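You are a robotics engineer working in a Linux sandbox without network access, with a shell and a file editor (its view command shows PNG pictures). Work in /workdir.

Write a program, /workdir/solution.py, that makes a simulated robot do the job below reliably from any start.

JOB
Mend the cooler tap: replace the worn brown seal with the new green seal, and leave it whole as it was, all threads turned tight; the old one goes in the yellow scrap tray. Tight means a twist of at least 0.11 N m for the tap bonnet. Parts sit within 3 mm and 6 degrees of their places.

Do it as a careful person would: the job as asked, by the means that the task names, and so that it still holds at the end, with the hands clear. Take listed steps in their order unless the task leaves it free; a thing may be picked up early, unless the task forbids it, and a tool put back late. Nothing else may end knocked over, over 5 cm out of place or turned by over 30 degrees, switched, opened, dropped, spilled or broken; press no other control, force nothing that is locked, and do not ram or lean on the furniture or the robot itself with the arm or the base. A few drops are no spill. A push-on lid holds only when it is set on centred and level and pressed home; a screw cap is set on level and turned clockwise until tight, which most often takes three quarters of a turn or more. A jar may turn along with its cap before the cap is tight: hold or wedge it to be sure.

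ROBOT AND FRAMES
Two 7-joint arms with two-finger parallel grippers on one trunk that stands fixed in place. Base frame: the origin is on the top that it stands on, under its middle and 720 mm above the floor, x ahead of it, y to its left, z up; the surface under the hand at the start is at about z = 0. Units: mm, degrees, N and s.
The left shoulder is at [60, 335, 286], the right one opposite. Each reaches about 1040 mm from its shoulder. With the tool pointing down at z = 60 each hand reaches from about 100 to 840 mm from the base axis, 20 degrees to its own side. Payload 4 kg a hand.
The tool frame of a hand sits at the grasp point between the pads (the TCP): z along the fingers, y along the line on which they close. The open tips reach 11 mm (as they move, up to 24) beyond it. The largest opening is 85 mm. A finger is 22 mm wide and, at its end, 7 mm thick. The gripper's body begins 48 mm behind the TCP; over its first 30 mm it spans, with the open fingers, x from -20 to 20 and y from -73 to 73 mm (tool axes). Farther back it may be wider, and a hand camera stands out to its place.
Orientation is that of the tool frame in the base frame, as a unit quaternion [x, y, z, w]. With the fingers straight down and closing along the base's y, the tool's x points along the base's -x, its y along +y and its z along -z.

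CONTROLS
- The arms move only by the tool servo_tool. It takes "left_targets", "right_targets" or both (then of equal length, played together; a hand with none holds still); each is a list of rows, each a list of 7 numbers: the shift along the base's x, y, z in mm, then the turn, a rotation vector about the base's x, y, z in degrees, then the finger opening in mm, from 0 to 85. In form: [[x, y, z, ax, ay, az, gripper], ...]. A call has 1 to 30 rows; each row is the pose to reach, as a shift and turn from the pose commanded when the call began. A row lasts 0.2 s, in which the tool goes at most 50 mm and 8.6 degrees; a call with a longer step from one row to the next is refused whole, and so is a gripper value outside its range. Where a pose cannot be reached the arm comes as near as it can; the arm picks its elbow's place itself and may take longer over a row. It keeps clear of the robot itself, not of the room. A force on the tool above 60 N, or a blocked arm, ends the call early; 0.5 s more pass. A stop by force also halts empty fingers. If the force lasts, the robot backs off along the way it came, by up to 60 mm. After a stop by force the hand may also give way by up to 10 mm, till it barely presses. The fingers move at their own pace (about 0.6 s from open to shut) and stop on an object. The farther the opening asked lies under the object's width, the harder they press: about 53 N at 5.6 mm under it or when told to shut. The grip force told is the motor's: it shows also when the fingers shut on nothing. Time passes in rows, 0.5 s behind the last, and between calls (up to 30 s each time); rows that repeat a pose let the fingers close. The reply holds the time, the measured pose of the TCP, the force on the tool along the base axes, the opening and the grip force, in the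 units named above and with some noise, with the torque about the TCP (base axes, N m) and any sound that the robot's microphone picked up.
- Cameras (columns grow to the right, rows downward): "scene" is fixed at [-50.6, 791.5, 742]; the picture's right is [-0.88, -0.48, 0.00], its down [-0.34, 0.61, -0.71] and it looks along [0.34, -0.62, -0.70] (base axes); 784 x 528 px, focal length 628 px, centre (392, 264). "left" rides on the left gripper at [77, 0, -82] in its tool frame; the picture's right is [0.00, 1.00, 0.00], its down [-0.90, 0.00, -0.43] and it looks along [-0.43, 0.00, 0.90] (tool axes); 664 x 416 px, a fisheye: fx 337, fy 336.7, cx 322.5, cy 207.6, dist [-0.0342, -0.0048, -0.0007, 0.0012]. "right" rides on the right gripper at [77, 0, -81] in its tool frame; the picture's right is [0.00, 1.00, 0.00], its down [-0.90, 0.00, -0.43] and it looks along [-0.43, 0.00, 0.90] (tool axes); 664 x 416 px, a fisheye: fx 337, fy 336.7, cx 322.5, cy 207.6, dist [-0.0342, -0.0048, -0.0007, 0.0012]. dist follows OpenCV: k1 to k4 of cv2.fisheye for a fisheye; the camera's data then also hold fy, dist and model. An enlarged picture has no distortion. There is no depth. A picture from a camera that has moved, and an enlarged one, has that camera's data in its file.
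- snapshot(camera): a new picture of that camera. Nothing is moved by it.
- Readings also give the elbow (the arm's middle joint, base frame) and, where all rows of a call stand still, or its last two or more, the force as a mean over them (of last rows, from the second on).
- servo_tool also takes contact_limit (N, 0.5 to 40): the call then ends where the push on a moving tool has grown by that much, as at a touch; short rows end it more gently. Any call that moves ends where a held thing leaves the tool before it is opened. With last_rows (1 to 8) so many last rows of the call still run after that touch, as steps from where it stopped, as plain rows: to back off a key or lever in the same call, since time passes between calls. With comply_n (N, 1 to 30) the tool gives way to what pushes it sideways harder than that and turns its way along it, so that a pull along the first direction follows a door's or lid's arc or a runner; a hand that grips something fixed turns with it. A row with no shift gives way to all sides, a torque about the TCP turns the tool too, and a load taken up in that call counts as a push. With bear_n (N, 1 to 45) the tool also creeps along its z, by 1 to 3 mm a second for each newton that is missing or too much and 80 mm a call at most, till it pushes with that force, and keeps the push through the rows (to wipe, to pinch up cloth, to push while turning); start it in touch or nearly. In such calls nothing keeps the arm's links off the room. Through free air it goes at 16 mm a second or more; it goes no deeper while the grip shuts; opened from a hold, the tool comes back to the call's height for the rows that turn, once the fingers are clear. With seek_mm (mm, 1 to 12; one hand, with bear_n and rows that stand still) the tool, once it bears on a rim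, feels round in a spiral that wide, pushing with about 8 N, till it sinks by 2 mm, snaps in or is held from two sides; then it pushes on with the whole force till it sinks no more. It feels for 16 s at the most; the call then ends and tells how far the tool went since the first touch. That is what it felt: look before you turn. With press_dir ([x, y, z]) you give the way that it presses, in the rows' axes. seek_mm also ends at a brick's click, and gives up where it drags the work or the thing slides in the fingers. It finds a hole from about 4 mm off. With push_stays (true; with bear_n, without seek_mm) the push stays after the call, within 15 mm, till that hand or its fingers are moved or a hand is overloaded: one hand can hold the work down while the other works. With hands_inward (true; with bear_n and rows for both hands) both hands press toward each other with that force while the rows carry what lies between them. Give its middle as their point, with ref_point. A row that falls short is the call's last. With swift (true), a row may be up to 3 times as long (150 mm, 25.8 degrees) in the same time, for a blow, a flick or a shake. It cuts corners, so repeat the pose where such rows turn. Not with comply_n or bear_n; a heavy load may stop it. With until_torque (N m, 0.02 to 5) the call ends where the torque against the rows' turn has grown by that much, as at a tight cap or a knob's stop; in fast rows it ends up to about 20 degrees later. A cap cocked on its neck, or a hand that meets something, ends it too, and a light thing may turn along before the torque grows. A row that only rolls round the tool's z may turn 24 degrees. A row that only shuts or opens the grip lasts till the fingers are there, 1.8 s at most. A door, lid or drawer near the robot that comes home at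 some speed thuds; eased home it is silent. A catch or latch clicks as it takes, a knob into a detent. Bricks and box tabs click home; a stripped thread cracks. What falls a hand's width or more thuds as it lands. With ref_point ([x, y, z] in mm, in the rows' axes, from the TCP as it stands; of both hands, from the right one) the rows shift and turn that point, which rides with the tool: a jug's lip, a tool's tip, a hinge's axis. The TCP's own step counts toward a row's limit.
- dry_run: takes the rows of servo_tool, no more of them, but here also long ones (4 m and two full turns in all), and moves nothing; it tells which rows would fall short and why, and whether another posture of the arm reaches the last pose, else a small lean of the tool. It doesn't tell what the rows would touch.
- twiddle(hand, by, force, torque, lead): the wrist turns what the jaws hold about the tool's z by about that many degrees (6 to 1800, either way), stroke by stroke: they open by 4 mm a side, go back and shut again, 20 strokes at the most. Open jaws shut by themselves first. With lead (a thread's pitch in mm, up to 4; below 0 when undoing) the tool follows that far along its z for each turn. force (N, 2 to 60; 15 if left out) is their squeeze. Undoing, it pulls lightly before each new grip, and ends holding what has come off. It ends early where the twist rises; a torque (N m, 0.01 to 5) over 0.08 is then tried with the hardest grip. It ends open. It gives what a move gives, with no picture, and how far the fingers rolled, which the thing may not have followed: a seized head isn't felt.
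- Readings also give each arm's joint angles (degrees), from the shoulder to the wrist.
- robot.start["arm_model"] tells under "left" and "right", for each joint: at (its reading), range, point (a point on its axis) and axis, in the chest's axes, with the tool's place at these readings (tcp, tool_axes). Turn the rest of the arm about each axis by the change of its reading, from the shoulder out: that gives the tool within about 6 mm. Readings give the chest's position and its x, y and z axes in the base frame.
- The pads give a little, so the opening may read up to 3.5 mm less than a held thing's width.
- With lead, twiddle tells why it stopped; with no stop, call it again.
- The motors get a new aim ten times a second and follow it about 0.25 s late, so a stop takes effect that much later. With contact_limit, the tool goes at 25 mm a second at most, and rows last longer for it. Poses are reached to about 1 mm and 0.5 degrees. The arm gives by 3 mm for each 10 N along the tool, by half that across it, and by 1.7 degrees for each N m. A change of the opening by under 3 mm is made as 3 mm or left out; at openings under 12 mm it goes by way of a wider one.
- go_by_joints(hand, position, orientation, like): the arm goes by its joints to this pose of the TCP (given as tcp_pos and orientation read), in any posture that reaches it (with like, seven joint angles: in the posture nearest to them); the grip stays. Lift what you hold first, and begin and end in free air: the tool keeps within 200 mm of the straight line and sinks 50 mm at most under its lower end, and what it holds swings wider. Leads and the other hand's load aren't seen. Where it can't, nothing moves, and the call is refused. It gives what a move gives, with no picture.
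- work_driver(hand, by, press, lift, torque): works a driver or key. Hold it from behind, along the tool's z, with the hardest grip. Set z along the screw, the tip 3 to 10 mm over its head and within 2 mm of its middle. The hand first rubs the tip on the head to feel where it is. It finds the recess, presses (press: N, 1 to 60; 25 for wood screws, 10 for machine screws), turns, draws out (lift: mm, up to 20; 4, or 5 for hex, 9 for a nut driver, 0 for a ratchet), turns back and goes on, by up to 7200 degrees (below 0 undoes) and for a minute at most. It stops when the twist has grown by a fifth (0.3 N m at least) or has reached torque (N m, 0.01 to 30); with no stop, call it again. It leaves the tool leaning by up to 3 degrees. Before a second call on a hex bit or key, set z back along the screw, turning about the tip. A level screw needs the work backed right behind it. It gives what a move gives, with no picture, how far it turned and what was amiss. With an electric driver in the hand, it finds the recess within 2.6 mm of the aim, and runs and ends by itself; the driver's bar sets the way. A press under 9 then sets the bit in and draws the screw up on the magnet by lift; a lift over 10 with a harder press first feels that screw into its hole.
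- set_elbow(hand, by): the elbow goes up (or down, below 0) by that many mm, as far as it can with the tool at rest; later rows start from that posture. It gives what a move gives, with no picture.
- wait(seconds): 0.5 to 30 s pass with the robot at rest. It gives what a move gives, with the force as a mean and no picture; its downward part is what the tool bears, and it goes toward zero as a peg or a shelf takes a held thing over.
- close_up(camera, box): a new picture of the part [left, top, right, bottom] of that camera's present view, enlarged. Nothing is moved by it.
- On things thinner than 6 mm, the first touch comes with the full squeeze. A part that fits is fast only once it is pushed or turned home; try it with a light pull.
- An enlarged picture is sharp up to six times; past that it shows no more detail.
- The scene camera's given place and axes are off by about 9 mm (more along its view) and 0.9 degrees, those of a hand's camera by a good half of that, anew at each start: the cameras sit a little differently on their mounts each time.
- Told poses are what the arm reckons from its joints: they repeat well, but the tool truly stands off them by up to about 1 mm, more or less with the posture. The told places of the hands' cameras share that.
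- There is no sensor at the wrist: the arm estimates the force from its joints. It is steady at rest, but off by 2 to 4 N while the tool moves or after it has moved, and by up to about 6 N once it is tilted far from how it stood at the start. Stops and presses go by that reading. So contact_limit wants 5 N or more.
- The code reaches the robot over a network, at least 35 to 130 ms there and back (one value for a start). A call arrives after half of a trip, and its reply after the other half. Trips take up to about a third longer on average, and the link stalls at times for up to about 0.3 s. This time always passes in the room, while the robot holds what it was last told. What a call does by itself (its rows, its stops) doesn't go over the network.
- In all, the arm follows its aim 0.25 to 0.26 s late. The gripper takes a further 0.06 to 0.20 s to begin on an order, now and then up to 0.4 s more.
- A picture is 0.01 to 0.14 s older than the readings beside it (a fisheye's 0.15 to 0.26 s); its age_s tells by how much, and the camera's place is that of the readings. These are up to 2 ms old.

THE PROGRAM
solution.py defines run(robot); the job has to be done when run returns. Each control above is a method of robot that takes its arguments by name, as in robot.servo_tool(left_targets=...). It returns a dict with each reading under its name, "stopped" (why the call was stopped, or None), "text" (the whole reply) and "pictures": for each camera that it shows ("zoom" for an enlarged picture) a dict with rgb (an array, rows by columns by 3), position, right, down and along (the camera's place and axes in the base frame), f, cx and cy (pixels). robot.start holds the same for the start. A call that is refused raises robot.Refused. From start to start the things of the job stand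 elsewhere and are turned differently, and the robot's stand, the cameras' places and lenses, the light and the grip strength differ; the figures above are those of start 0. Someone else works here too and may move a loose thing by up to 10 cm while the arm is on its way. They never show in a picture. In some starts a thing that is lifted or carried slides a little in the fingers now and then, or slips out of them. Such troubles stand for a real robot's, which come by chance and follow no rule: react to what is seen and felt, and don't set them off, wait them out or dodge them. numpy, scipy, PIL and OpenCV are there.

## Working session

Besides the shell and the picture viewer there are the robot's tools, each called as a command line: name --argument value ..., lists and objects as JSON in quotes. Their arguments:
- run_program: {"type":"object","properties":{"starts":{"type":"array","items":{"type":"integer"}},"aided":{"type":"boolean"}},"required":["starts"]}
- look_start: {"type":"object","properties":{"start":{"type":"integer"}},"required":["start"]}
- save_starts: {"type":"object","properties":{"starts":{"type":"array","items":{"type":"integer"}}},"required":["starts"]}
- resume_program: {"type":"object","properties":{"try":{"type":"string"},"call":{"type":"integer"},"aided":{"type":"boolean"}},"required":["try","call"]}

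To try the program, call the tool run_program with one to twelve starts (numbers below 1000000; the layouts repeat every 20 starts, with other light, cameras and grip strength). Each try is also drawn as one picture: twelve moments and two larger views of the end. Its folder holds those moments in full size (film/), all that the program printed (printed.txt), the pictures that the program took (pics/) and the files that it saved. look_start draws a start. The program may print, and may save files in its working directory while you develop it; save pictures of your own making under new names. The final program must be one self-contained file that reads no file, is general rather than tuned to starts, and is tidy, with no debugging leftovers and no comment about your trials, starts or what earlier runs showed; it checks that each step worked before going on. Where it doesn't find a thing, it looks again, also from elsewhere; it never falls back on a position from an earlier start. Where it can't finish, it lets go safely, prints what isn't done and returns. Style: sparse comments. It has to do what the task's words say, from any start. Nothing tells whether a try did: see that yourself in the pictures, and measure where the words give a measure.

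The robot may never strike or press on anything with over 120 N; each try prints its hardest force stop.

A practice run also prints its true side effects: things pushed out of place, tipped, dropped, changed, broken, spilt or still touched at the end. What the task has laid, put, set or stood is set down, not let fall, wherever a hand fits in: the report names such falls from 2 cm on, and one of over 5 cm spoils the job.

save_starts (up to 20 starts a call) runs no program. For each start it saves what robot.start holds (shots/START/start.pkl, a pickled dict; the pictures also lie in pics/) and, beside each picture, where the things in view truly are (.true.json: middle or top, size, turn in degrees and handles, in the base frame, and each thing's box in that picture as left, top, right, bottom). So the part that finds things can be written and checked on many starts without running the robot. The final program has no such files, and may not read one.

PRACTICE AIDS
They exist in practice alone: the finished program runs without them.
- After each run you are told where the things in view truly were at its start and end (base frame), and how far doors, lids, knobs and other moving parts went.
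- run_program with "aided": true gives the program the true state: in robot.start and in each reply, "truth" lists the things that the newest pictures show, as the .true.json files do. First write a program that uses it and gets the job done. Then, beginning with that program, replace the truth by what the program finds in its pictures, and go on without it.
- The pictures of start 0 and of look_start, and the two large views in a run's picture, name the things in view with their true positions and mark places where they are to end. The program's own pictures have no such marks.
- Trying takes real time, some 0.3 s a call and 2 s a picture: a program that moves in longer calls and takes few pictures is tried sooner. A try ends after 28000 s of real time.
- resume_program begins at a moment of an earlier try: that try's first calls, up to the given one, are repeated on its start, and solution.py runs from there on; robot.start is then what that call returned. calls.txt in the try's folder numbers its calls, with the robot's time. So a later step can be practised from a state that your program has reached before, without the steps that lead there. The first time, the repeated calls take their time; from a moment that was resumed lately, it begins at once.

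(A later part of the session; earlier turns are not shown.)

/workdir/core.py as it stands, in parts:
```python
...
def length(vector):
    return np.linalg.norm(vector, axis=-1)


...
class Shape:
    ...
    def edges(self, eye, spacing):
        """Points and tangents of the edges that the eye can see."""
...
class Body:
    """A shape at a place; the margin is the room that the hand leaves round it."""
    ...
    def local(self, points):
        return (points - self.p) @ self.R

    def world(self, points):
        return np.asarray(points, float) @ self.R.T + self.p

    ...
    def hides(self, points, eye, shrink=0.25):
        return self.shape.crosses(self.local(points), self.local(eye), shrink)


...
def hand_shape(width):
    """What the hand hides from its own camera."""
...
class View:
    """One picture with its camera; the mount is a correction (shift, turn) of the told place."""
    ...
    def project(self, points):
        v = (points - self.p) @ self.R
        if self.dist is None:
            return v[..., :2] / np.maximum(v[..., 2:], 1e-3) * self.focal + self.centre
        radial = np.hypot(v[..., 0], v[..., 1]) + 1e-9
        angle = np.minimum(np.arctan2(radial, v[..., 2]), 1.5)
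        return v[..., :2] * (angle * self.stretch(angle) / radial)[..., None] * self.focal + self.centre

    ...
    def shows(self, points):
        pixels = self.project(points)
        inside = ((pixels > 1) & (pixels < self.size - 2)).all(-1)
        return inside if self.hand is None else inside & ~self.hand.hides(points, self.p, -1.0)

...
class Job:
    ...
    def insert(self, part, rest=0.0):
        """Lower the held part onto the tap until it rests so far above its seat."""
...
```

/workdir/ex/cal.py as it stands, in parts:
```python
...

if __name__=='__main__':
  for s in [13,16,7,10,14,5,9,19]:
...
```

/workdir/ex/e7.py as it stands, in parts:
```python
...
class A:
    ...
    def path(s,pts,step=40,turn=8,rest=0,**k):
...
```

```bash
            self.search(self.bonnet)
        if self.bonnet.on_tap:
            self.unscrew()
            self.put_aside()

    def in_tray(self, part):
        return self.room.tray is not None and self.room.tray.shape is TRAY and part.body is not None and not part.on_tap \
            and (np.abs(self.room.tray.local(part.body.world(part.middle))[:2]) < [52, 37]).all()

    def scrap(self):
        part = self.old_seal
        for _ in range(6):
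            if part.body is None:
                self.search(part)
            if part.on_tap:
                self.arm.opening = part.opening
                self.over_tap(part)
                self.measure_axis(RIM, 0, [part.body])
                self.take_off(part)
                self.find_tray()
            else:
                self.find_tray()
                if self.in_tray(part):
                    return
                if self.pick(part, self.arms, TILTS, [self.room.tray.p + 4 * UP]):
                    self.find_tray()
                elif not self.pick(part, self.arms, TILTS, self.room.spots(self.worker, [part.body])):
                    break
            if not self.set_down([self.room.tray.p + 4 * UP], check=False):
                self.put_aside((self.room.stand.p + self.room.tray.p) / 2)
                continue
            self.still()
            point = part.last_seen = part.body.world(part.middle)
            part.body = self.recognise(part, self.arm.snapshot(), point, 15)
            if self.in_tray(part):
                return
        raise GiveUp("the worn seal cannot be brought to the tray")

    def install(self, part):
        self.fetch(part)
        self.insert(part)
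        self.let_go(self.seated(part), True)
        self.leave_tap()
        self.confirm(part)

    def screw_on(self):
        arm, part = self.worker, self.bonnet
        if part.on_tap:
            self.unscrew()
            self.put_aside()
        self.fetch(part)
        pose = self.insert(part, 9)
        self.let_go(self.seated(part), True)
        first, last = self.strokes()
        arm.go(arm.pose.at(pose.p[2]))
        turned = 0
        while turned < 2000:
            self.roll_to(last)
            if abs(arm.grip(0) - part.width) > 3.5:
                raise Trouble("the fingers missed the bonnet")
            start = arm.roll(arm.pose)
            rise = max(-PITCH * (last - first) / 360, part.seat + part.grip + part.depth - 1 - arm.pose.p[2])
            stopped = arm.nudge(rise, first - last, swing=10, until_torque=0.3)
            turned += start - arm.roll(arm.pose)
            arm.grip(54)
            if stopped and self.twist(first) > 1.5 * TIGHT:
                break
        self.leave_tap()
        self.confirm(part, 1.5)
        if turned >= 2000:
            raise Trouble("the bonnet does not get tight")

    def twist(self, first):
        """Try the bonnet slowly once more; gives the twist that it withstood."""
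        arm = self.arm
        self.roll_to(max(arm.roll(arm.pose), first + 30))
        arm.grip(0)
        rest = self.mean_twist()
        if not arm.nudge(0, -24, swing=1.0, until_torque=0.3):
            arm.grip(54)
            return 0.0
        twist = abs(self.mean_twist() - rest)
        arm.grip(54)
        return twist

    def mean_twist(self):
        self.arm.play([np.zeros(6)] * 4)
        return float(self.arm.read("torque")[2])

    def press_paddle(self):
        arm, part = self.worker, self.paddle
        self.fetch(part)
        self.insert(part)
        clicked = "snap" in str(arm.reading.get("heard"))
        for force in (30, 40):
            if not clicked:
                arm.nudge(-18, step=1.5, contact_limit=force)
                clicked = "snap" in str(arm.reading.get("heard"))
        self.let_go(self.seated(part), True)
        self.leave_tap()
        self.confirm(part, 2.0)
        if abs(wrap(heading(part.body.R[:, 0]) - heading(self.room.stand.R[:, 0]))) > 3.5:
            raise Trouble("the paddle points the wrong way")
        if not clicked:
            raise Trouble("the paddle did not click home")

    def recover(self, trouble):
        """Get the hand free and empty after a step that went wrong."""
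        arm = self.arm
        if self.held is not None and (isinstance(trouble, Dropped) or abs(arm.read("grip_width") - self.held.part.width) > 4):
            self.held.part.last_seen = arm.pose.p
            arm.opening, self.held = self.held.part.opening, None
            arm.call("wait", seconds=2.0)
        if self.held is None:
            arm.grip(max(arm.opening, float(arm.read("grip_width")) + 14) if arm.read("grip_width") < 70 else 85)
        pose = arm.pose
        if pose.p[2] < HOVER_Z - 20:
            arm.go(pose.backed(min((HOVER_Z - pose.p[2]) / -pose.R[2, 2], 120)), step=15)
        if self.held is not None:
            self.put_aside()

    def attempt(self, step):
        trouble = None
        for _ in range(7):
            try:
                if trouble is not None:
                    self.recover(trouble)
                return step()
            except (Trouble, self.robot.Refused) as error:
                trouble = error
                print(f"{error}; trying again")
        raise GiveUp(str(trouble))

    def stop_safely(self):
        try:
            if self.held is not None:
                self.lower(self.arm.pose.at(20), 0)
                self.held = None
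            if self.arm is not None:
                self.recover(None)
                self.withdraw()
        except (Trouble, GiveUp, self.robot.Refused) as error:
            print(f"the hand could not be drawn back: {error}")

    def run(self):
        steps = [("find the tap", self.survey),
                 ("pull the paddle", lambda: self.remove(self.paddle)),
                 ("unscrew the bonnet", self.remove_bonnet),
                 ("take the spring out", lambda: self.remove(self.spring)),
                 ("scrap the worn seal", self.scrap),
                 ("put the new seal in", lambda: self.install(self.new_seal)),
                 ("put the spring in", lambda: self.install(self.spring)),
                 ("screw the bonnet tight", self.screw_on),
                 ("press the paddle on", self.press_paddle)]
        for done, (name, step) in enumerate(steps):
            try:
                self.attempt(step)
            except GiveUp as reason:
                print(f"Stopped: {reason}. Not done: {', '.join(name for name, _ in steps[done:])}.")
                break
            print(f"done: {name}")
        self.stop_safely()


def run(robot):
    Job(robot).run()
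E
python3 - <<'E'
s=open('/workdir/src/30_view.py').read()
s=s.replace('''        mask = cv2.morphologyEx(self.mask(colour).astype(np.uint8), cv2.MORPH_CLOSE, np.ones((3, 3)))
        found = []
        for contour in cv2.findContours(mask, cv2.RETR_EXTERNAL, cv2.CHAIN_APPROX_NONE)[0]:''','''        mask = cv2.morphologyEx(self.mask(colour).astype(np.uint8), cv2.MORPH_CLOSE, np.ones((3, 3)))
        found = []
        for contour in cv2.findContours(mask, cv2.RETR_LIST, cv2.CHAIN_APPROX_NONE)[0]:''')
s=s.replace('''        if colour == "table":''','''        if colour == "steel":
            return ~self.mask("table")
        if colour == "table":''')
open('/workdir/src/30_view.py','w').write(s)
s=open('/workdir/src/70_job.py').read()
s=s.replace('''        if part.colour:
            points = view.blobs(part.colour, 12, 100, 4000)
        else:
            points = view.strays(10, 100, 1500)
        points = [point - error for point in points]
''','''        points = [point - error for point in view.blobs(part.colour, 12, 100, 4000)]
''').replace('SPRING, None,','SPRING, "steel",').replace('''[:3] if part.colour else []''','[:3]').replace('''        if part.colour:
            inner = body.world(part.middle + grid([-3, 0, 3], [-3, 0, 3], [-3, 0, 3]).reshape(1, -1, 3))
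            if view.sample(view.mask(part.colour), inner).mean() < 0.3:
                return None
        return body if score > SURE else None''','''        inner = body.world(part.middle + grid([-3, 0, 3], [-3, 0, 3], [-3, 0, 3]).reshape(1, -1, 3))
        return body if score > SURE and view.sample(view.mask(part.colour), inner).mean() > 0.25 else None''')
open('/workdir/src/70_job.py','w').write(s)
E
cat > src/dev.py <<'E'
# ---- development only: logging against the truth
import pickle, time, traceback, sys
np.set_printoptions(suppress=True, precision=1, linewidth=200)
NAMES = {'paddle': 'blue tap paddle', 'bonnet': 'tap bonnet', 'spring': 'tap spring', 'worn seal': 'worn brown seal', 'new seal': 'new green seal'}
class D: t = 0; T = {}; log = []; job = None; rel = None; held = None; calls = 0; tag = ''
def say(*a): print(f'[{D.t:5.0f} #{D.calls}]', *a)
class Spy:
    def __init__(s, r): s.r = r; s.start = r.start; s.Refused = r.Refused; s.note(r.start)
    def note(s, r):
        D.t = r.get('time', D.t); j = D.job
        held = NAMES[j.held.part.name] if j and j.held else None
        if held != D.held: D.rel = None; D.washeld = D.held; D.held = held
        for t in r.get('truth', []):
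            if 'centre' not in t or t['name'] == 'thing': continue
            o = D.T.get(t['name']); D.T[t['name']] = t
            if t['name'] == held:
                h = j.arm.name
                if h + '_tcp_pos' not in r: continue
                R = Rotation.from_quat(r[h + '_orientation']).as_matrix()
                rel = np.r_[(np.array(t['centre']) - r[h + '_tcp_pos']) @ R, t['tilt'] if abs(j.held.righted - j.held.pose.tilt) < 5 else 0]
                if D.rel is None: D.rel = rel
                elif np.abs(rel - D.rel).max() > 2.1: say('SLID', held, D.rel, rel, 'at', r[h + '_tcp_pos']); D.rel = rel
            elif o and np.abs(np.array(o['centre']) - t['centre']).max() > 12: say('MOVED', t['name'], o['centre'], t['centre'], 'tilt', t['tilt'], 'yaw', t['yaw'])
    def __getattr__(s, k):
        def f(**a):
            try: r = getattr(s.r, k)(**a)
            except s.Refused as e: say('REFUSED', k, e); raise
            D.calls += 1
            if k == 'dry_run':
                for q in r:
                    if 'fall short' in q: say('dry', str(r[q])[:200])
                return r
            s.note(r)
            if k in ('servo_tool', 'go_by_joints') and (r['stopped'] or r.get('heard') or 'out of reach' in r['text'] or k == 'go_by_joints'):
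                h = a.get('hand') or ('left' if 'left_targets' in a else 'right')
                say(k, {q: v for q, v in a.items() if q in ('contact_limit', 'until_torque', 'seek_mm')}, h, r[h + '_tcp_pos'], 'F', r[h + '_ft_force'], 'Tz', r[h + '_torque'][2], 'w', r[h + '_grip_width'], np.round(r[h + '_joint angles']).astype(int), (r['stopped'] or '')[:110].replace('the force on the tool changed by as much as was asked', 'TOUCH').split('; the')[0], r.get('heard', ''), 'OOR' * ('out of reach' in r['text']))
            return r
        return f
_fit = fit
def fit(views, guesses, reach, slides=LEVEL, spins=(), others=()):
    t = time.process_time(); body, score = _fit(views, guesses, reach, slides, spins, others)
    shape = [k for k, v in globals().items() if v is body.shape][0]; fr = sys._getframe(1)
    part = fr.f_locals.get('part'); name = NAMES[part.name] if part else {'TRAY': 'yellow scrap tray'}.get(shape, 'tap bonnet')
    tr = D.T.get(name) if shape != 'RIM' else D.T.get('worn brown seal'); hull = body.shape.hull; c = body.world((hull.min(0) + hull.max(0)) / 2 if shape != 'HEAD' else [0, 0, 69])
    say('fit', fr.f_code.co_name, shape, 'p', body.p, 'yaw', round(heading(body.R[:, 0]), 1), 'up', round(body.R[2, 2], 2), 'score', round(score, 2), ('err', c - tr['centre'], tr['yaw'], tr['tilt']) if tr else '', 'cpu', round(time.process_time() - t, 1), 'log', len(D.log))
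    v = views[0]
    D.log.append(dict(fn=fr.f_code.co_name, name=name, shape=shape, jpg=cv2.imencode('.png', (v.rgb - 3).astype(np.uint8))[1], cam=dict(p=v.p, R=v.R, focal=v.focal, centre=v.centre, dist=v.dist, grey=v.grey), hand=(v.hand.p, v.hand.R, float(D.job.arm.read('grip_width'))), guess=[(g.p, g.R) for g in guesses], args=(reach, slides, spins), others=[([k for k, w in globals().items() if w is o.shape][0], o.p, o.R) for o in others], body=(body.p, body.R), score=score, truth=tr))
    return body, score
_cal = calibrate
def calibrate(views, centre):
    m = _cal(views, centre); say('calibrate', centre, len(views), None if m is None else np.round(m, 2).tolist(), views[0].grey); return m
def _trace(cls, n):
    f = getattr(cls, n)
    def g(s, *a, **k):
        r = f(s, *a, **k); say(n, [getattr(x, 'name', '') for x in a], '->', r.p if isinstance(r, Pose) else r, s.arm.pose.p, round(s.arm.roll(s.arm.pose)), round(s.arm.pose.tilt)); return r
    setattr(cls, n, g)
for _n in ('pick', 'set_down', 'twist', 'strokes', 'search', 'insert'): _trace(Job, _n)
_bare = Job.is_bare
def _is_bare(s, spot):
    r = _bare(s, spot)
    if not r: say('NOT BARE', spot)
    return r
Job.is_bare = _is_bare
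def run(robot):
    t = time.time(); spy = Spy(robot); D.job = Job(spy)
    try: D.job.run()
    except Exception: traceback.print_exc(file=sys.stdout)
    pickle.dump(D.log, open('log.pkl', 'wb')); say('END real', round(time.time() - t)); print(' ' * 3000)
E
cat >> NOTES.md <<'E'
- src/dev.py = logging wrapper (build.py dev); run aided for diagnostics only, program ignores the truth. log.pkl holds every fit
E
python3 build.py dev; python3 -c "import solution"; wc -l solution.py
```

```text
1591 solution.py
```

run_program --starts '[2,13]' --aided true

```text
start 2: the program ran to its end; ended at 594 s after 497 calls; force stops 0; side effects: none; picture: runs/011_start2/film.png
truly, at the start (base frame, mm): new green seal middle [444.0, -33.0, 31.0], turned -104.0 degrees; tap bonnet middle [350.0, -62.0, 69.0], turned 0.0 degrees; blue tap paddle middle [350.0, -83.0, 97.0], turned 0.0 degrees; yellow scrap tray inside top [570.0, -42.0, 4.0], turned 0.0 degrees; cooler tap leaflet middle [401.0, 229.0, 133.0], turned 16.0 degrees; yellow scrap tray middle [570.0, -42.0, 13.0], turned 0.0 degrees
truly, at the end (base frame, mm): new green seal middle [350.0, -63.0, 71.0], turned -120.0 degrees; tap spring middle [460.0, -181.0, 12.0], turned 6.0 degrees; tap bonnet middle [200.0, -101.0, 17.0], turned 68.0 degrees; blue tap paddle middle [361.0, -220.0, 10.0], turned 0.0 degrees; worn brown seal middle [570.0, -43.0, 35.0], turned 15.0 degrees; yellow scrap tray inside top [570.0, -42.0, 4.0], turned 0.0 degrees; cooler tap leaflet middle [401.0, 229.0, 133.0], turned 16.0 degrees

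start 13: the program ran to its end; ended at 191 s after 169 calls; force stops 0; side effects: none; picture: runs/011_start13/film.png
truly, at the start (base frame, mm): new green seal middle [234.0, -54.0, 31.0], turned 153.0 degrees; tap bonnet middle [350.0, -62.0, 69.0], turned 0.0 degrees; blue tap paddle middle [350.0, -83.0, 97.0], turned 0.0 degrees; yellow scrap tray inside top [570.0, -42.0, 4.0], turned 0.0 degrees; cooler tap leaflet middle [467.0, 236.0, 133.0], turned -18.0 degrees; yellow scrap tray middle [570.0, -42.0, 13.0], turned 0.0 degrees
truly, at the end (base frame, mm): new green seal middle [234.0, -54.0, 31.0], turned 153.0 degrees; tap spring middle [350.0, -62.0, 70.0], turned 0.0 degrees; tap bonnet middle [350.0, -62.0, 69.0], turned 0.0 degrees; blue tap paddle middle [340.0, -239.0, 10.0], turned 0.0 degrees; worn brown seal middle [350.0, -62.0, 71.0], turned 0.0 degrees; yellow scrap tray inside top [570.0, -42.0, 4.0], turned 0.0 degrees; cooler tap leaflet middle [467.0, 236.0, 133.0], turned -18.0 degrees
```

```bash
cd /workdir; wc -l src/*.py; cut -c1-230 runs/011_start2/printed.txt | head -90; echo; cut -c1-230 runs/011_start13/printed.txt | head -40
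```

```text
   58 src/10_base.py
  137 src/20_shapes.py
  168 src/30_view.py
   95 src/40_fit.py
  204 src/50_arm.py
  150 src/60_room.py
  696 src/70_job.py
   68 src/dev.py
 1576 total
[   11 #4] go_by_joints {} right [518.4, -165.6, 656.4] F [-3.5, -1.7, 0.6] Tz 0.11 w 85.1 [12  4 -9 50  1 84 -1]   
[   14 #5] go_by_joints {} right [484.8, -177.8, 1082.0] F [-3.4, 0.0, 1.9] Tz -0.23 w 85.1 [12  2 -9 25  2 45 -1]   
[   22 #6] go_by_joints {} left [426.9, 124.0, 430.2] F [0.6, -0.9, -0.5] Tz -0.22 w 85.1 [27 15 -3 66  1 99  0]   
[   48 #30] calibrate [ 280. -260.    0.] 6 [0.89, 1.0, 7.26, -0.82, -0.41, 0.29] [102.3 105.5 102. ]
[   54 #35] fit find_tap HEAD p [349.2 -62.4   0. ] yaw -89.8 up 1.0 score 0.37 ('err', array([-0.8, -0.4, -0. ]), 0.0, 0) cpu 1.4 log 0
done: find the tap
[   62 #43] fit measure_axis HEAD p [349.4 -63.3   0. ] yaw -89.8 up 1.0 score 0.39 ('err', array([-0.6, -1.3, -0. ]), 0.0, 0) cpu 0.2 log 1
[   71 #49] servo_tool {} left [349.1, -63.0, 125.5] F [0.8, 0.9, -0.7] Tz -0.11 w 20.0 [ 42  36 -18  93  13  52  24]  pop 
[   80 #56] servo_tool {'contact_limit': 7} left [361.0, -200.5, 26.5] F [-0.5, -0.9, 2.1] Tz -0.03 w 20.0 [ 53  58 -15  68  15  56  20] stopped in row 9 (left hand): TOUCH  
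[   83 #58] set_down [''] -> True [ 360.9 -199.9  126.7] -29 0
done: pull the paddle
[   90 #66] fit on_axis BONNET p [349.4 -63.3  52.3] yaw -89.8 up 1.0 score 0.35 ('err', array([-0.6, -1.3,  0.4]), 0.0, 0) cpu 0.2 log 2
[   90 #66] strokes [] -> (-120.0, 120.0) [349.4 -63.1 149.5] -7 0
[  140 #86] servo_tool {'contact_limit': 7} left [350.2, -61.2, 92.3] F [-1.6, 4.8, -1.9] Tz -0.02 w 38.7 [ 90  53  66  98 -53  65 -76] stopped in row 3 (left hand): TOUCH  
[  166 #101] servo_tool {'contact_limit': 7} left [200.0, -100.4, 32.7] F [0.6, -0.9, 1.1] Tz 0.08 w 38.7 [ 76  41   7 105  -8  35 -79] stopped in row 9 (left hand): TOUCH  
[  169 #103] set_down [''] -> True [ 200.8 -100.4  132.9] 87 0
done: unscrew the bonnet
[  174 #108] fit measure_axis RIM p [349.5 -61.8   0. ] yaw -89.8 up 1.0 score 0.34 ('err', array([ -0.5,   1.2, -11. ]), 0.0, 1) cpu 0.2 log 3
[  195 #123] servo_tool {'contact_limit': 7} left [459.6, -180.5, 33.6] F [2.1, -0.1, 1.2] Tz -0.09 w 14.1 [48 62 -9 56  9 63  4] stopped in row 9 (left hand): TOUCH  
[  198 #125] set_down [''] -> True [ 459.1 -180.9  133.7] -8 0
done: take the spring out
[  205 #133] fit measure_axis RIM p [349.8 -62.    0. ] yaw -89.8 up 1.0 score 0.35 ('err', array([ -0.2,  -0. , -11. ]), 0.0, 0) cpu 0.2 log 4
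[  220 #144] fit find_tray TRAY p [570.  -42.4   0. ] yaw 0.4 up 1.0 score 0.63 ('err', array([-0. , -0.4, -0.5]), 0.0, 0) cpu 14.0 log 5
[  239 #148] servo_tool {'contact_limit': 7} left [569.9, -42.7, 57.7] F [0.2, 0.3, 0.6] Tz -0.1 w 5.6 [34 58 -6 60  6 63  6] stopped in row 9 (left hand): TOUCH  
[  242 #150] set_down [''] -> True [570.5 -43.  157.3] -9 0
[  243 #153] fit recognise SEAL p [569.8 -42.9   4. ] yaw 4.4 up 1.0 score 0.64 ('err', array([-0.2,  0.1, -0.5]), 15.0, 0) cpu 0.6 log 6
done: scrap the worn seal
[  248 #159] fit recognise SEAL p [443.4 -32.3   0. ] yaw 0.2 up 1.0 score 0.63 ('err', array([-0.6,  0.7, -0.5]), -104.0, 0) cpu 0.6 log 7
[  251 #163] fit recognise SEAL p [443.5 -32.5   0. ] yaw 4.0 up 1.0 score 0.59 ('err', array([-0.5,  0.5, -0.5]), -104.0, 0) cpu 0.5 log 8
[  259 #167] pick ['new seal', '', ''] -> True [443.9 -33.2 154. ] -2 0
[  271 #177] servo_tool {'contact_limit': 7} left [349.1, -62.1, 114.9] F [0.4, -1.4, -0.3] Tz -0.05 w 5.6 [ 46  37 -11  94   9  50  -2] stopped in row 7 (left hand): TOUCH  
[  275 #178] servo_tool {'seek_mm': 4} left [349.1, -62.0, 93.8] F [0.1, -0.7, 0.8] Tz 0.12 w 5.6 [ 46  39 -11  95  10  47  -2] stopped in row 5 (left hand): it sank and bears again, or is held from two sides  
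[  275 #178] insert ['new seal'] -> [349.5 -61.7  93.7] [349.1 -62.   93.8] -6 0
[  278 #183] fit on_axis SEAL p [349.8 -62.   39.9] yaw -89.8 up 1.0 score 0.03 ('err', array([-0.2,  1. , -0.6]), -120.0, 0) cpu 0.2 log 9
the new seal is not in its seat; trying again
[  285 #190] fit on_axis SEAL p [349.8 -62.   39.9] yaw -89.8 up 1.0 score 0.15 ('err', array([-0.2,  1. , -0.6]), -120.0, 0) cpu 0.2 log 10
[  288 #196] fit recognise SEAL p [333.5 -53.4  14.5] yaw 66.8 up 0.0 score 0.47 ('err', array([ -4.5,  37.6, -56.5]), -120.0, 0) cpu 0.4 log 11
[  312 #225] fit recognise SEAL p [798.2 -50.7  14.7] yaw -93.8 up -0.19 score 0.2 ('err', array([450.2,  42.2, -62.1]), -120.0, 0) cpu 0.9 log 12
[  324 #232] servo_tool {} left [293.7, 303.2, 340.3] F [1.4, 0.1, -1.2] Tz -0.05 w 32.0 [-35  -6 -17 108 -18  86 123] stopped in row 7 (left hand): the arm was blocked  
the left arm was stopped: stopped in row 7 (left hand): the arm was blocked; the commanded pose is now the measured one; trying again
[  337 #242] fit on_axis SEAL p [349.8 -62.   40.5] yaw -89.8 up 1.0 score 0.03 ('err', array([-0.2,  1. ,  0. ]), -120.0, 0) cpu 0.2 log 13
[  340 #248] fit recognise SEAL p [334.2 -54.1  18.7] yaw -109.6 up -0.19 score 0.57 ('err', array([ -5.8,  37.1, -58.1]), -120.0, 0) cpu 0.5 log 14
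[  366 #278] fit recognise SEAL p [812.6 -54.6  14.7] yaw 98.4 up -0.19 score 0.24 ('err', array([466.9, -21.3, -62.1]), -120.0, 0) cpu 0.6 log 15
[  375 #284] servo_tool {} left [478.3, 246.2, 339.2] F [0.0, 0.5, 0.0] Tz -0.1 w 32.0 [-18  19 -39  82   9  81  61] stopped in row 10 (left hand): the arm was blocked  
the left arm was stopped: stopped in row 10 (left hand): the arm was blocked; the commanded pose is now the measured one; trying again
[  385 #293] fit on_axis SEAL p [349.8 -62.   39.8] yaw -89.8 up 1.0 score 0.08 ('err', array([-0.2,  1. , -0.8]), -120.0, 0) cpu 0.2 log 16
[  388 #299] fit recognise SEAL p [334.6 -54.3  18.7] yaw -108.0 up -0.19 score 0.62 ('err', array([ -6.1,  37.1, -58.1]), -120.0, 0) cpu 0.5 log 17
[  412 #328] fit recognise SEAL p [801.4 -50.6  14.7] yaw -100.2 up -0.19 score 0.17 ('err', array([456.7,  41.8, -62.1]), -120.0, 0) cpu 0.8 log 18
[  425 #335] servo_tool {} left [293.7, 303.6, 340.6] F [0.8, -1.1, -1.7] Tz 0.02 w 32.0 [-43  -6 -24 108 -18  87 124] stopped in row 7 (left hand): the arm was blocked  
the left arm was stopped: stopped in row 7 (left hand): the arm was blocked; the commanded pose is now the measured one; trying again
[  438 #345] fit on_axis SEAL p [349.8 -62.   40. ] yaw -89.8 up 1.0 score 0.03 ('err', array([-0.2,  1. , -0.5]), -120.0, 0) cpu 0.2 log 19
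[  442 #352] fit recognise SEAL p [336.  -53.3  14.5] yaw 74.4 up 0.0 score 0.46 ('err', array([ -5.8,  39.1, -56.5]), -120.0, 0) cpu 0.4 log 20
[  467 #381] fit recognise SEAL p [798.2 -50.6  14.7] yaw -93.6 up -0.19 score 0.2 ('err', array([450.1,  42.3, -62.1]), -120.0, 0) cpu 0.6 log 21
[  479 #388] servo_tool {} left [288.4, 302.6, 339.5] F [2.4, 0.0, -1.8] Tz -0.11 w 32.0 [-28  -6 -11 109 -17  87 123] stopped in row 7 (left hand): the arm was blocked (forearm on something outside)  
the left arm was stopped: stopped in row 7 (left hand): the arm was blocked (forearm on something outside); the commanded pose is now the measured one; trying again
[  490 #396] fit on_axis SEAL p [349.8 -62.   40. ] yaw -89.8 up 1.0 score 0.06 ('err', array([-0.2,  1. , -0.5]), -120.0, 0) cpu 0.1 log 22
[  493 #402] fit recognise SEAL p [342.3 -50.2   4. ] yaw 2.8 up 1.0 score 0.45 ('err', array([ -7.7,  12.8, -36.5]), -120.0, 0) cpu 0.4 log 23
[  518 #432] fit recognise SEAL p [812.5 -54.9  14.7] yaw 98.4 up -0.19 score 0.25 ('err', array([466.9, -21.5, -62.1]), -120.0, 0) cpu 0.8 log 24
[  530 #439] servo_tool {} left [289.2, 301.8, 341.3] F [0.9, -1.7, -1.3] Tz -0.05 w 32.0 [-40  -7 -22 109 -18  87 125] stopped in row 7 (left hand): the arm was blocked (forearm on something outside)  
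the left arm was stopped: stopped in row 7 (left hand): the arm was blocked (forearm on something outside); the commanded pose is now the measured one; trying again
[  543 #449] fit on_axis SEAL p [349.8 -62.   39.5] yaw -89.8 up 1.0 score 0.03 ('err', array([-0.2,  1. , -1. ]), -120.0, 0) cpu 0.2 log 25
[  547 #455] fit recognise SEAL p [342.  -50.2   4. ] yaw 0.4 up 1.0 score 0.46 ('err', array([ -8. ,  12.8, -36.5]), -120.0, 0) cpu 0.5 log 26
[  574 #487] fit recognise SEAL p [814.5 -54.   14.7] yaw 95.6 up -0.19 score 0.2 ('err', array([467.4, -20.8, -62.1]), -120.0, 0) cpu 0.8 log 27
[  587 #494] servo_tool {} left [291.2, 303.5, 339.4] F [2.2, 0.6, -0.7] Tz 0.02 w 32.0 [-24  -6  -7 109 -16  86 121] stopped in row 7 (left hand): the arm was blocked (forearm on something outside)  
the left arm was stopped: stopped in row 7 (left hand): the arm was blocked (forearm on something outside); the commanded pose is now the measured one; trying again
Stopped: the left arm was stopped: stopped in row 7 (left hand): the arm was blocked (forearm on something outside); the commanded pose is now the measured one. Not done: put the new seal in, put the spring in, screw the bonnet ti
[  594 #497] END real 829
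                                                                                                                                                                                                                                      

[   11 #4] go_by_joints {} right [539.5, -245.5, 656.3] F [-2.6, 0.4, -1.7] Tz 0.12 w 85.1 [15  4  6 50 -1 85  1]   
[   14 #5] go_by_joints {} right [505.3, -251.8, 1081.6] F [-1.5, -0.8, -2.4] Tz 0.63 w 85.1 [14  2  5 25 -1 45  0]   
[   22 #6] go_by_joints {} left [395.8, 76.7, 430.1] F [-1.5, 1.5, 0.2] Tz -0.01 w 85.1 [35 15 -3 66  1 99  0]   
[   47 #30] calibrate [ 280. -240.    0.] 6 [0.7, -4.07, 10.49, -0.08, 0.15, -0.24] [121.3 123.3 117.6]
[   53 #35] fit find_tap HEAD p [349.7 -63.8   0. ] yaw -89.8 up 1.0 score 0.44 ('err', array([-0.3, -1.8, -0. ]), 0.0, 0) cpu 1.5 log 0
done: find the tap
[   60 #43] fit measure_axis HEAD p [349.3 -64.1   0. ] yaw -89.6 up 1.0 score 0.37 ('err', array([-0.7, -2.1, -0. ]), 0.0, 0) cpu 0.2 log 1
[   71 #51] servo_tool {} left [349.5, -64.1, 125.4] F [-0.7, 2.2, -2.8] Tz -0.03 w 19.9 [ 42  37 -18  93  13  52  25]  pop 
[   80 #58] servo_tool {'contact_limit': 7} left [340.5, -220.4, 26.7] F [-1.3, 0.6, 0.2] Tz -0.08 w 19.9 [ 56  59 -15  66  15  57  18] stopped in row 9 (left hand): TOUCH  
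[   82 #60] set_down [''] -> True [ 340.4 -219.4  126.6] -27 0
done: pull the paddle
[   89 #68] fit on_axis BONNET p [349.3 -64.1  53. ] yaw -89.6 up 1.0 score 0.24 ('err', array([-0.7, -2.1,  1.1]), 0.0, 0) cpu 0.2 log 2
the bonnet is not in its seat; trying again
[   95 #75] fit on_axis BONNET p [349.3 -64.1  52.9] yaw -89.6 up 1.0 score 0.21 ('err', array([-0.7, -2.1,  1. ]), 0.0, 0) cpu 0.2 log 3
[   98 #81] fit recognise BONNET p [329.6 -39.9  23.2] yaw 13.0 up 0.0 score 0.26 ('err', array([ -3.8,  25.9, -45.8]), 0.0, 0) cpu 0.5 log 4
[   98 #82] fit recognise BONNET p [334.  -45.7  38.2] yaw -1.2 up -1.0 score 0.25 ('err', array([-16. ,  16.3, -47.9]), 0.0, 0) cpu 0.6 log 5
[   98 #83] fit recognise BONNET p [ 340.8 -113.2   23.2] yaw 90.4 up 0.0 score 0.24 ('err', array([ -9.3, -34.1, -45.8]), 0.0, 0) cpu 0.6 log 6
[   98 #84] fit recognise BONNET p [335.1  -5.7  19.2] yaw 179.2 up 0.0 score 0.11 ('err', array([-32. ,  56.5, -49.8]), 0.0, 0) cpu 0.7 log 7
[   98 #85] fit recognise BONNET p [212.9 -48.4  19.2] yaw 64.6 up 0.0 score 0.33 ('err', array([-129.7,   29. ,  -49.8]), 0.0, 0) cpu 0.6 log 8
[  104 #90] fit recognise BONNET p [357.2 -28.8  23.2] yaw -157.2 up 0.0 score 0.4 ('err', array([ -8.6,  26.6, -45.8]), 0.0, 0) cpu 0.5 log 9
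[  104 #90] search ['bonnet'] -> None [363.7 -64.8 220.1] -8 0
done: unscrew the bonnet
[  110 #98] fit measure_axis RIM p [344.6 -63.6   0. ] yaw -89.6 up 1.0 score 0.12 ('err', array([ -5.4,  -1.6, -11. ]), 0.0, 0) cpu 0.1 log 10
[  115 #101] servo_tool {'contact_limit': 10} left [349.7, -63.9, 109.8] F [-3.4, -1.1, 2.3] Tz -0.01 w 35.6 [ 47  37 -10  94   8  50  -1] stopped in row 11 (left hand): TOUCH  
the fingers met something beside the spring; trying again
[  122 #109] fit measure_axis RIM p [344.8 -63.7   0. ] yaw -89.6 up 1.0 score 0.11 ('err', array([ -5.2,  -1.7, -11. ]), 0.0, 0) cpu 0.2 log 11
[  128 #113] servo_tool {'contact_limit': 10} left [349.2, -64.9, 109.9] F [-3.0, 1.6, 2.1] Tz 0.03 w 35.6 [ 47  37 -10  93   9  50  -1] stopped in row 11 (left hand): TOUCH  
the fingers met something beside the spring; trying again
[  132 #118] fit measure_axis RIM p [344.8 -63.8   0. ] yaw -89.6 up 1.0 score 0.12 ('err', array([ -5.2,  -1.8, -11. ]), 0.0, 0) cpu 0.1 log 12
[  135 #119] servo_tool {'contact_limit': 10} left [349.2, -63.8, 110.1] F [-2.9, 2.9, 2.2] Tz -0.09 w 35.6 [ 47  37 -11  94   8  50  -1] stopped in row 10 (left hand): TOUCH  
the fingers met something beside the spring; trying again
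[  142 #127] fit measure_axis RIM p [343.7 -62.7   0. ] yaw -89.6 up 1.0 score 0.11 ('err', array([ -6.3,  -0.7, -11. ]), 0.0, 0) cpu 0.2 log 13
[  146 #129] servo_tool {'contact_limit': 10} left [350.3, -63.9, 109.7] F [-1.2, 0.9, 1.5] Tz 0.07 w 35.6 [ 46  37 -11  94   9  50  -1] stopped in row 11 (left hand): TOUCH  
the fingers met something beside the spring; trying again
[  152 #137] fit measure_axis RIM p [344.8 -63.6   0. ] yaw -89.6 up 1.0 score 0.12 ('err', array([ -5.2,  -1.6, -11. ]), 0.0, 0) cpu 0.2 log 14
[  159 #141] servo_tool {'contact_limit': 10} left [349.2, -64.5, 110.0] F [-2.2, 2.6, 3.4] Tz 0.04 w 35.6 [ 46  37 -11  94   9  50  -1] stopped in row 10 (left hand): TOUCH  
the fingers met something beside the spring; trying again
[  165 #149] fit measure_axis RIM p [353.8 -70.4   0. ] yaw -89.6 up 1.0 score 0.14 ('err', array([  3.8,  -8.4, -11. ]), 0.0, 0) cpu 0.2 log 15
[  172 #153] servo_tool {'contact_limit': 10} left [348.9, -63.9, 110.1] F [-2.2, 0.7, 1.5] Tz -0.11 w 35.6 [ 46  37 -11  94   9  50  -1] stopped in row 11 (left hand): TOUCH  
the fingers met something beside the spring; trying again
```

```bash
cd /workdir; cat > ex/lg.py <<'E'
import sys,pickle,glob,time; sys.path.insert(0,'/workdir')
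import core
from core import *
np.set_printoptions(suppress=True,precision=1,linewidth=200)
_L={}
def log(run):
    if run not in _L: _L.clear(); _L[run]=pickle.load(open(glob.glob(f'/workdir/runs/{run}/log.pkl')[0],'rb'))
    return _L[run]
def view(e):
    c=e['cam']; pic=dict(rgb=cv2.imdecode(e['jpg'],1),position=c['p'],right=c['R'][:,0],down=c['R'][:,1],along=c['R'][:,2],f=c['focal'][0],fy=c['focal'][1],cx=c['centre'][0]+.5,cy=c['centre'][1]+.5,dist=c['dist'],model='fisheye' if c['dist'] is not None else None)
    return View(pic,grey=c['grey'],hand=Body(hand_shape(e['hand'][2]),*e['hand'][:2]))
def others(e): return [Body(getattr(core,n),p,R) for n,p,R in e['others']]
def draw(v,bodies,oth=(),txt='',size=490,col=(0,0,255),crop=None):
    im=(v.rgb-3).astype(np.uint8)[...,::-1].copy()
    if crop is not None:
        c=v.project(np.array(crop[0],float)); h=v.focal[0]*crop[1]/length(crop[0]-v.p); o=c-h; k=size/(2*h)
    else: o=np.zeros(2); k=size/max(v.size)
    im=cv2.warpAffine(im,np.array([[k,0,-k*o[0]],[0,k,-k*o[1]]]),(size,size),flags=cv2.INTER_LINEAR)
    for b in bodies:
        P=b.world(b.shape.edges(b.local(v.p),1.5)[0]); ok=v.shows(P)
        for q in oth: ok&=~q.hides(P,v.p)
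        for u in (v.project(P[ok])-o)*k: cv2.circle(im,tuple(np.round(u*16).astype(int)),12,col,-1,cv2.LINE_AA,4)
    cv2.putText(im,txt,(3,14),0,.5,(0,255,255),1); return im
def sheet(ims,cols=4,out='m0.png'):
    while len(ims)%cols: ims.append(ims[0]*0)
    cv2.imwrite(out,np.vstack([np.hstack(ims[i:i+cols]) for i in range(0,len(ims),cols)]))
if __name__=='__main__':
    ims=[]
    for a in sys.argv[1:]:
        run,idx=a.split(':')
        for i in map(int,idx.split(',')):
            e=log(run)[i]; b=Body(getattr(core,e['shape']),*e['body']); h=b.shape.hull
            ims.append(draw(view(e),[b],others(e),f"{run} {i} {e['fn']} {e['shape']} {e['score']:.2f}",crop=(b.world((h.min(0)+h.max(0))/2),48) if e['shape']!='TRAY' else None))
    sheet(ims)
E
python3 ex/lg.py 011_start2:0,1,2,3,4,8,9,11 011_start13:0,1,2,9
```

```text
(no output)
```

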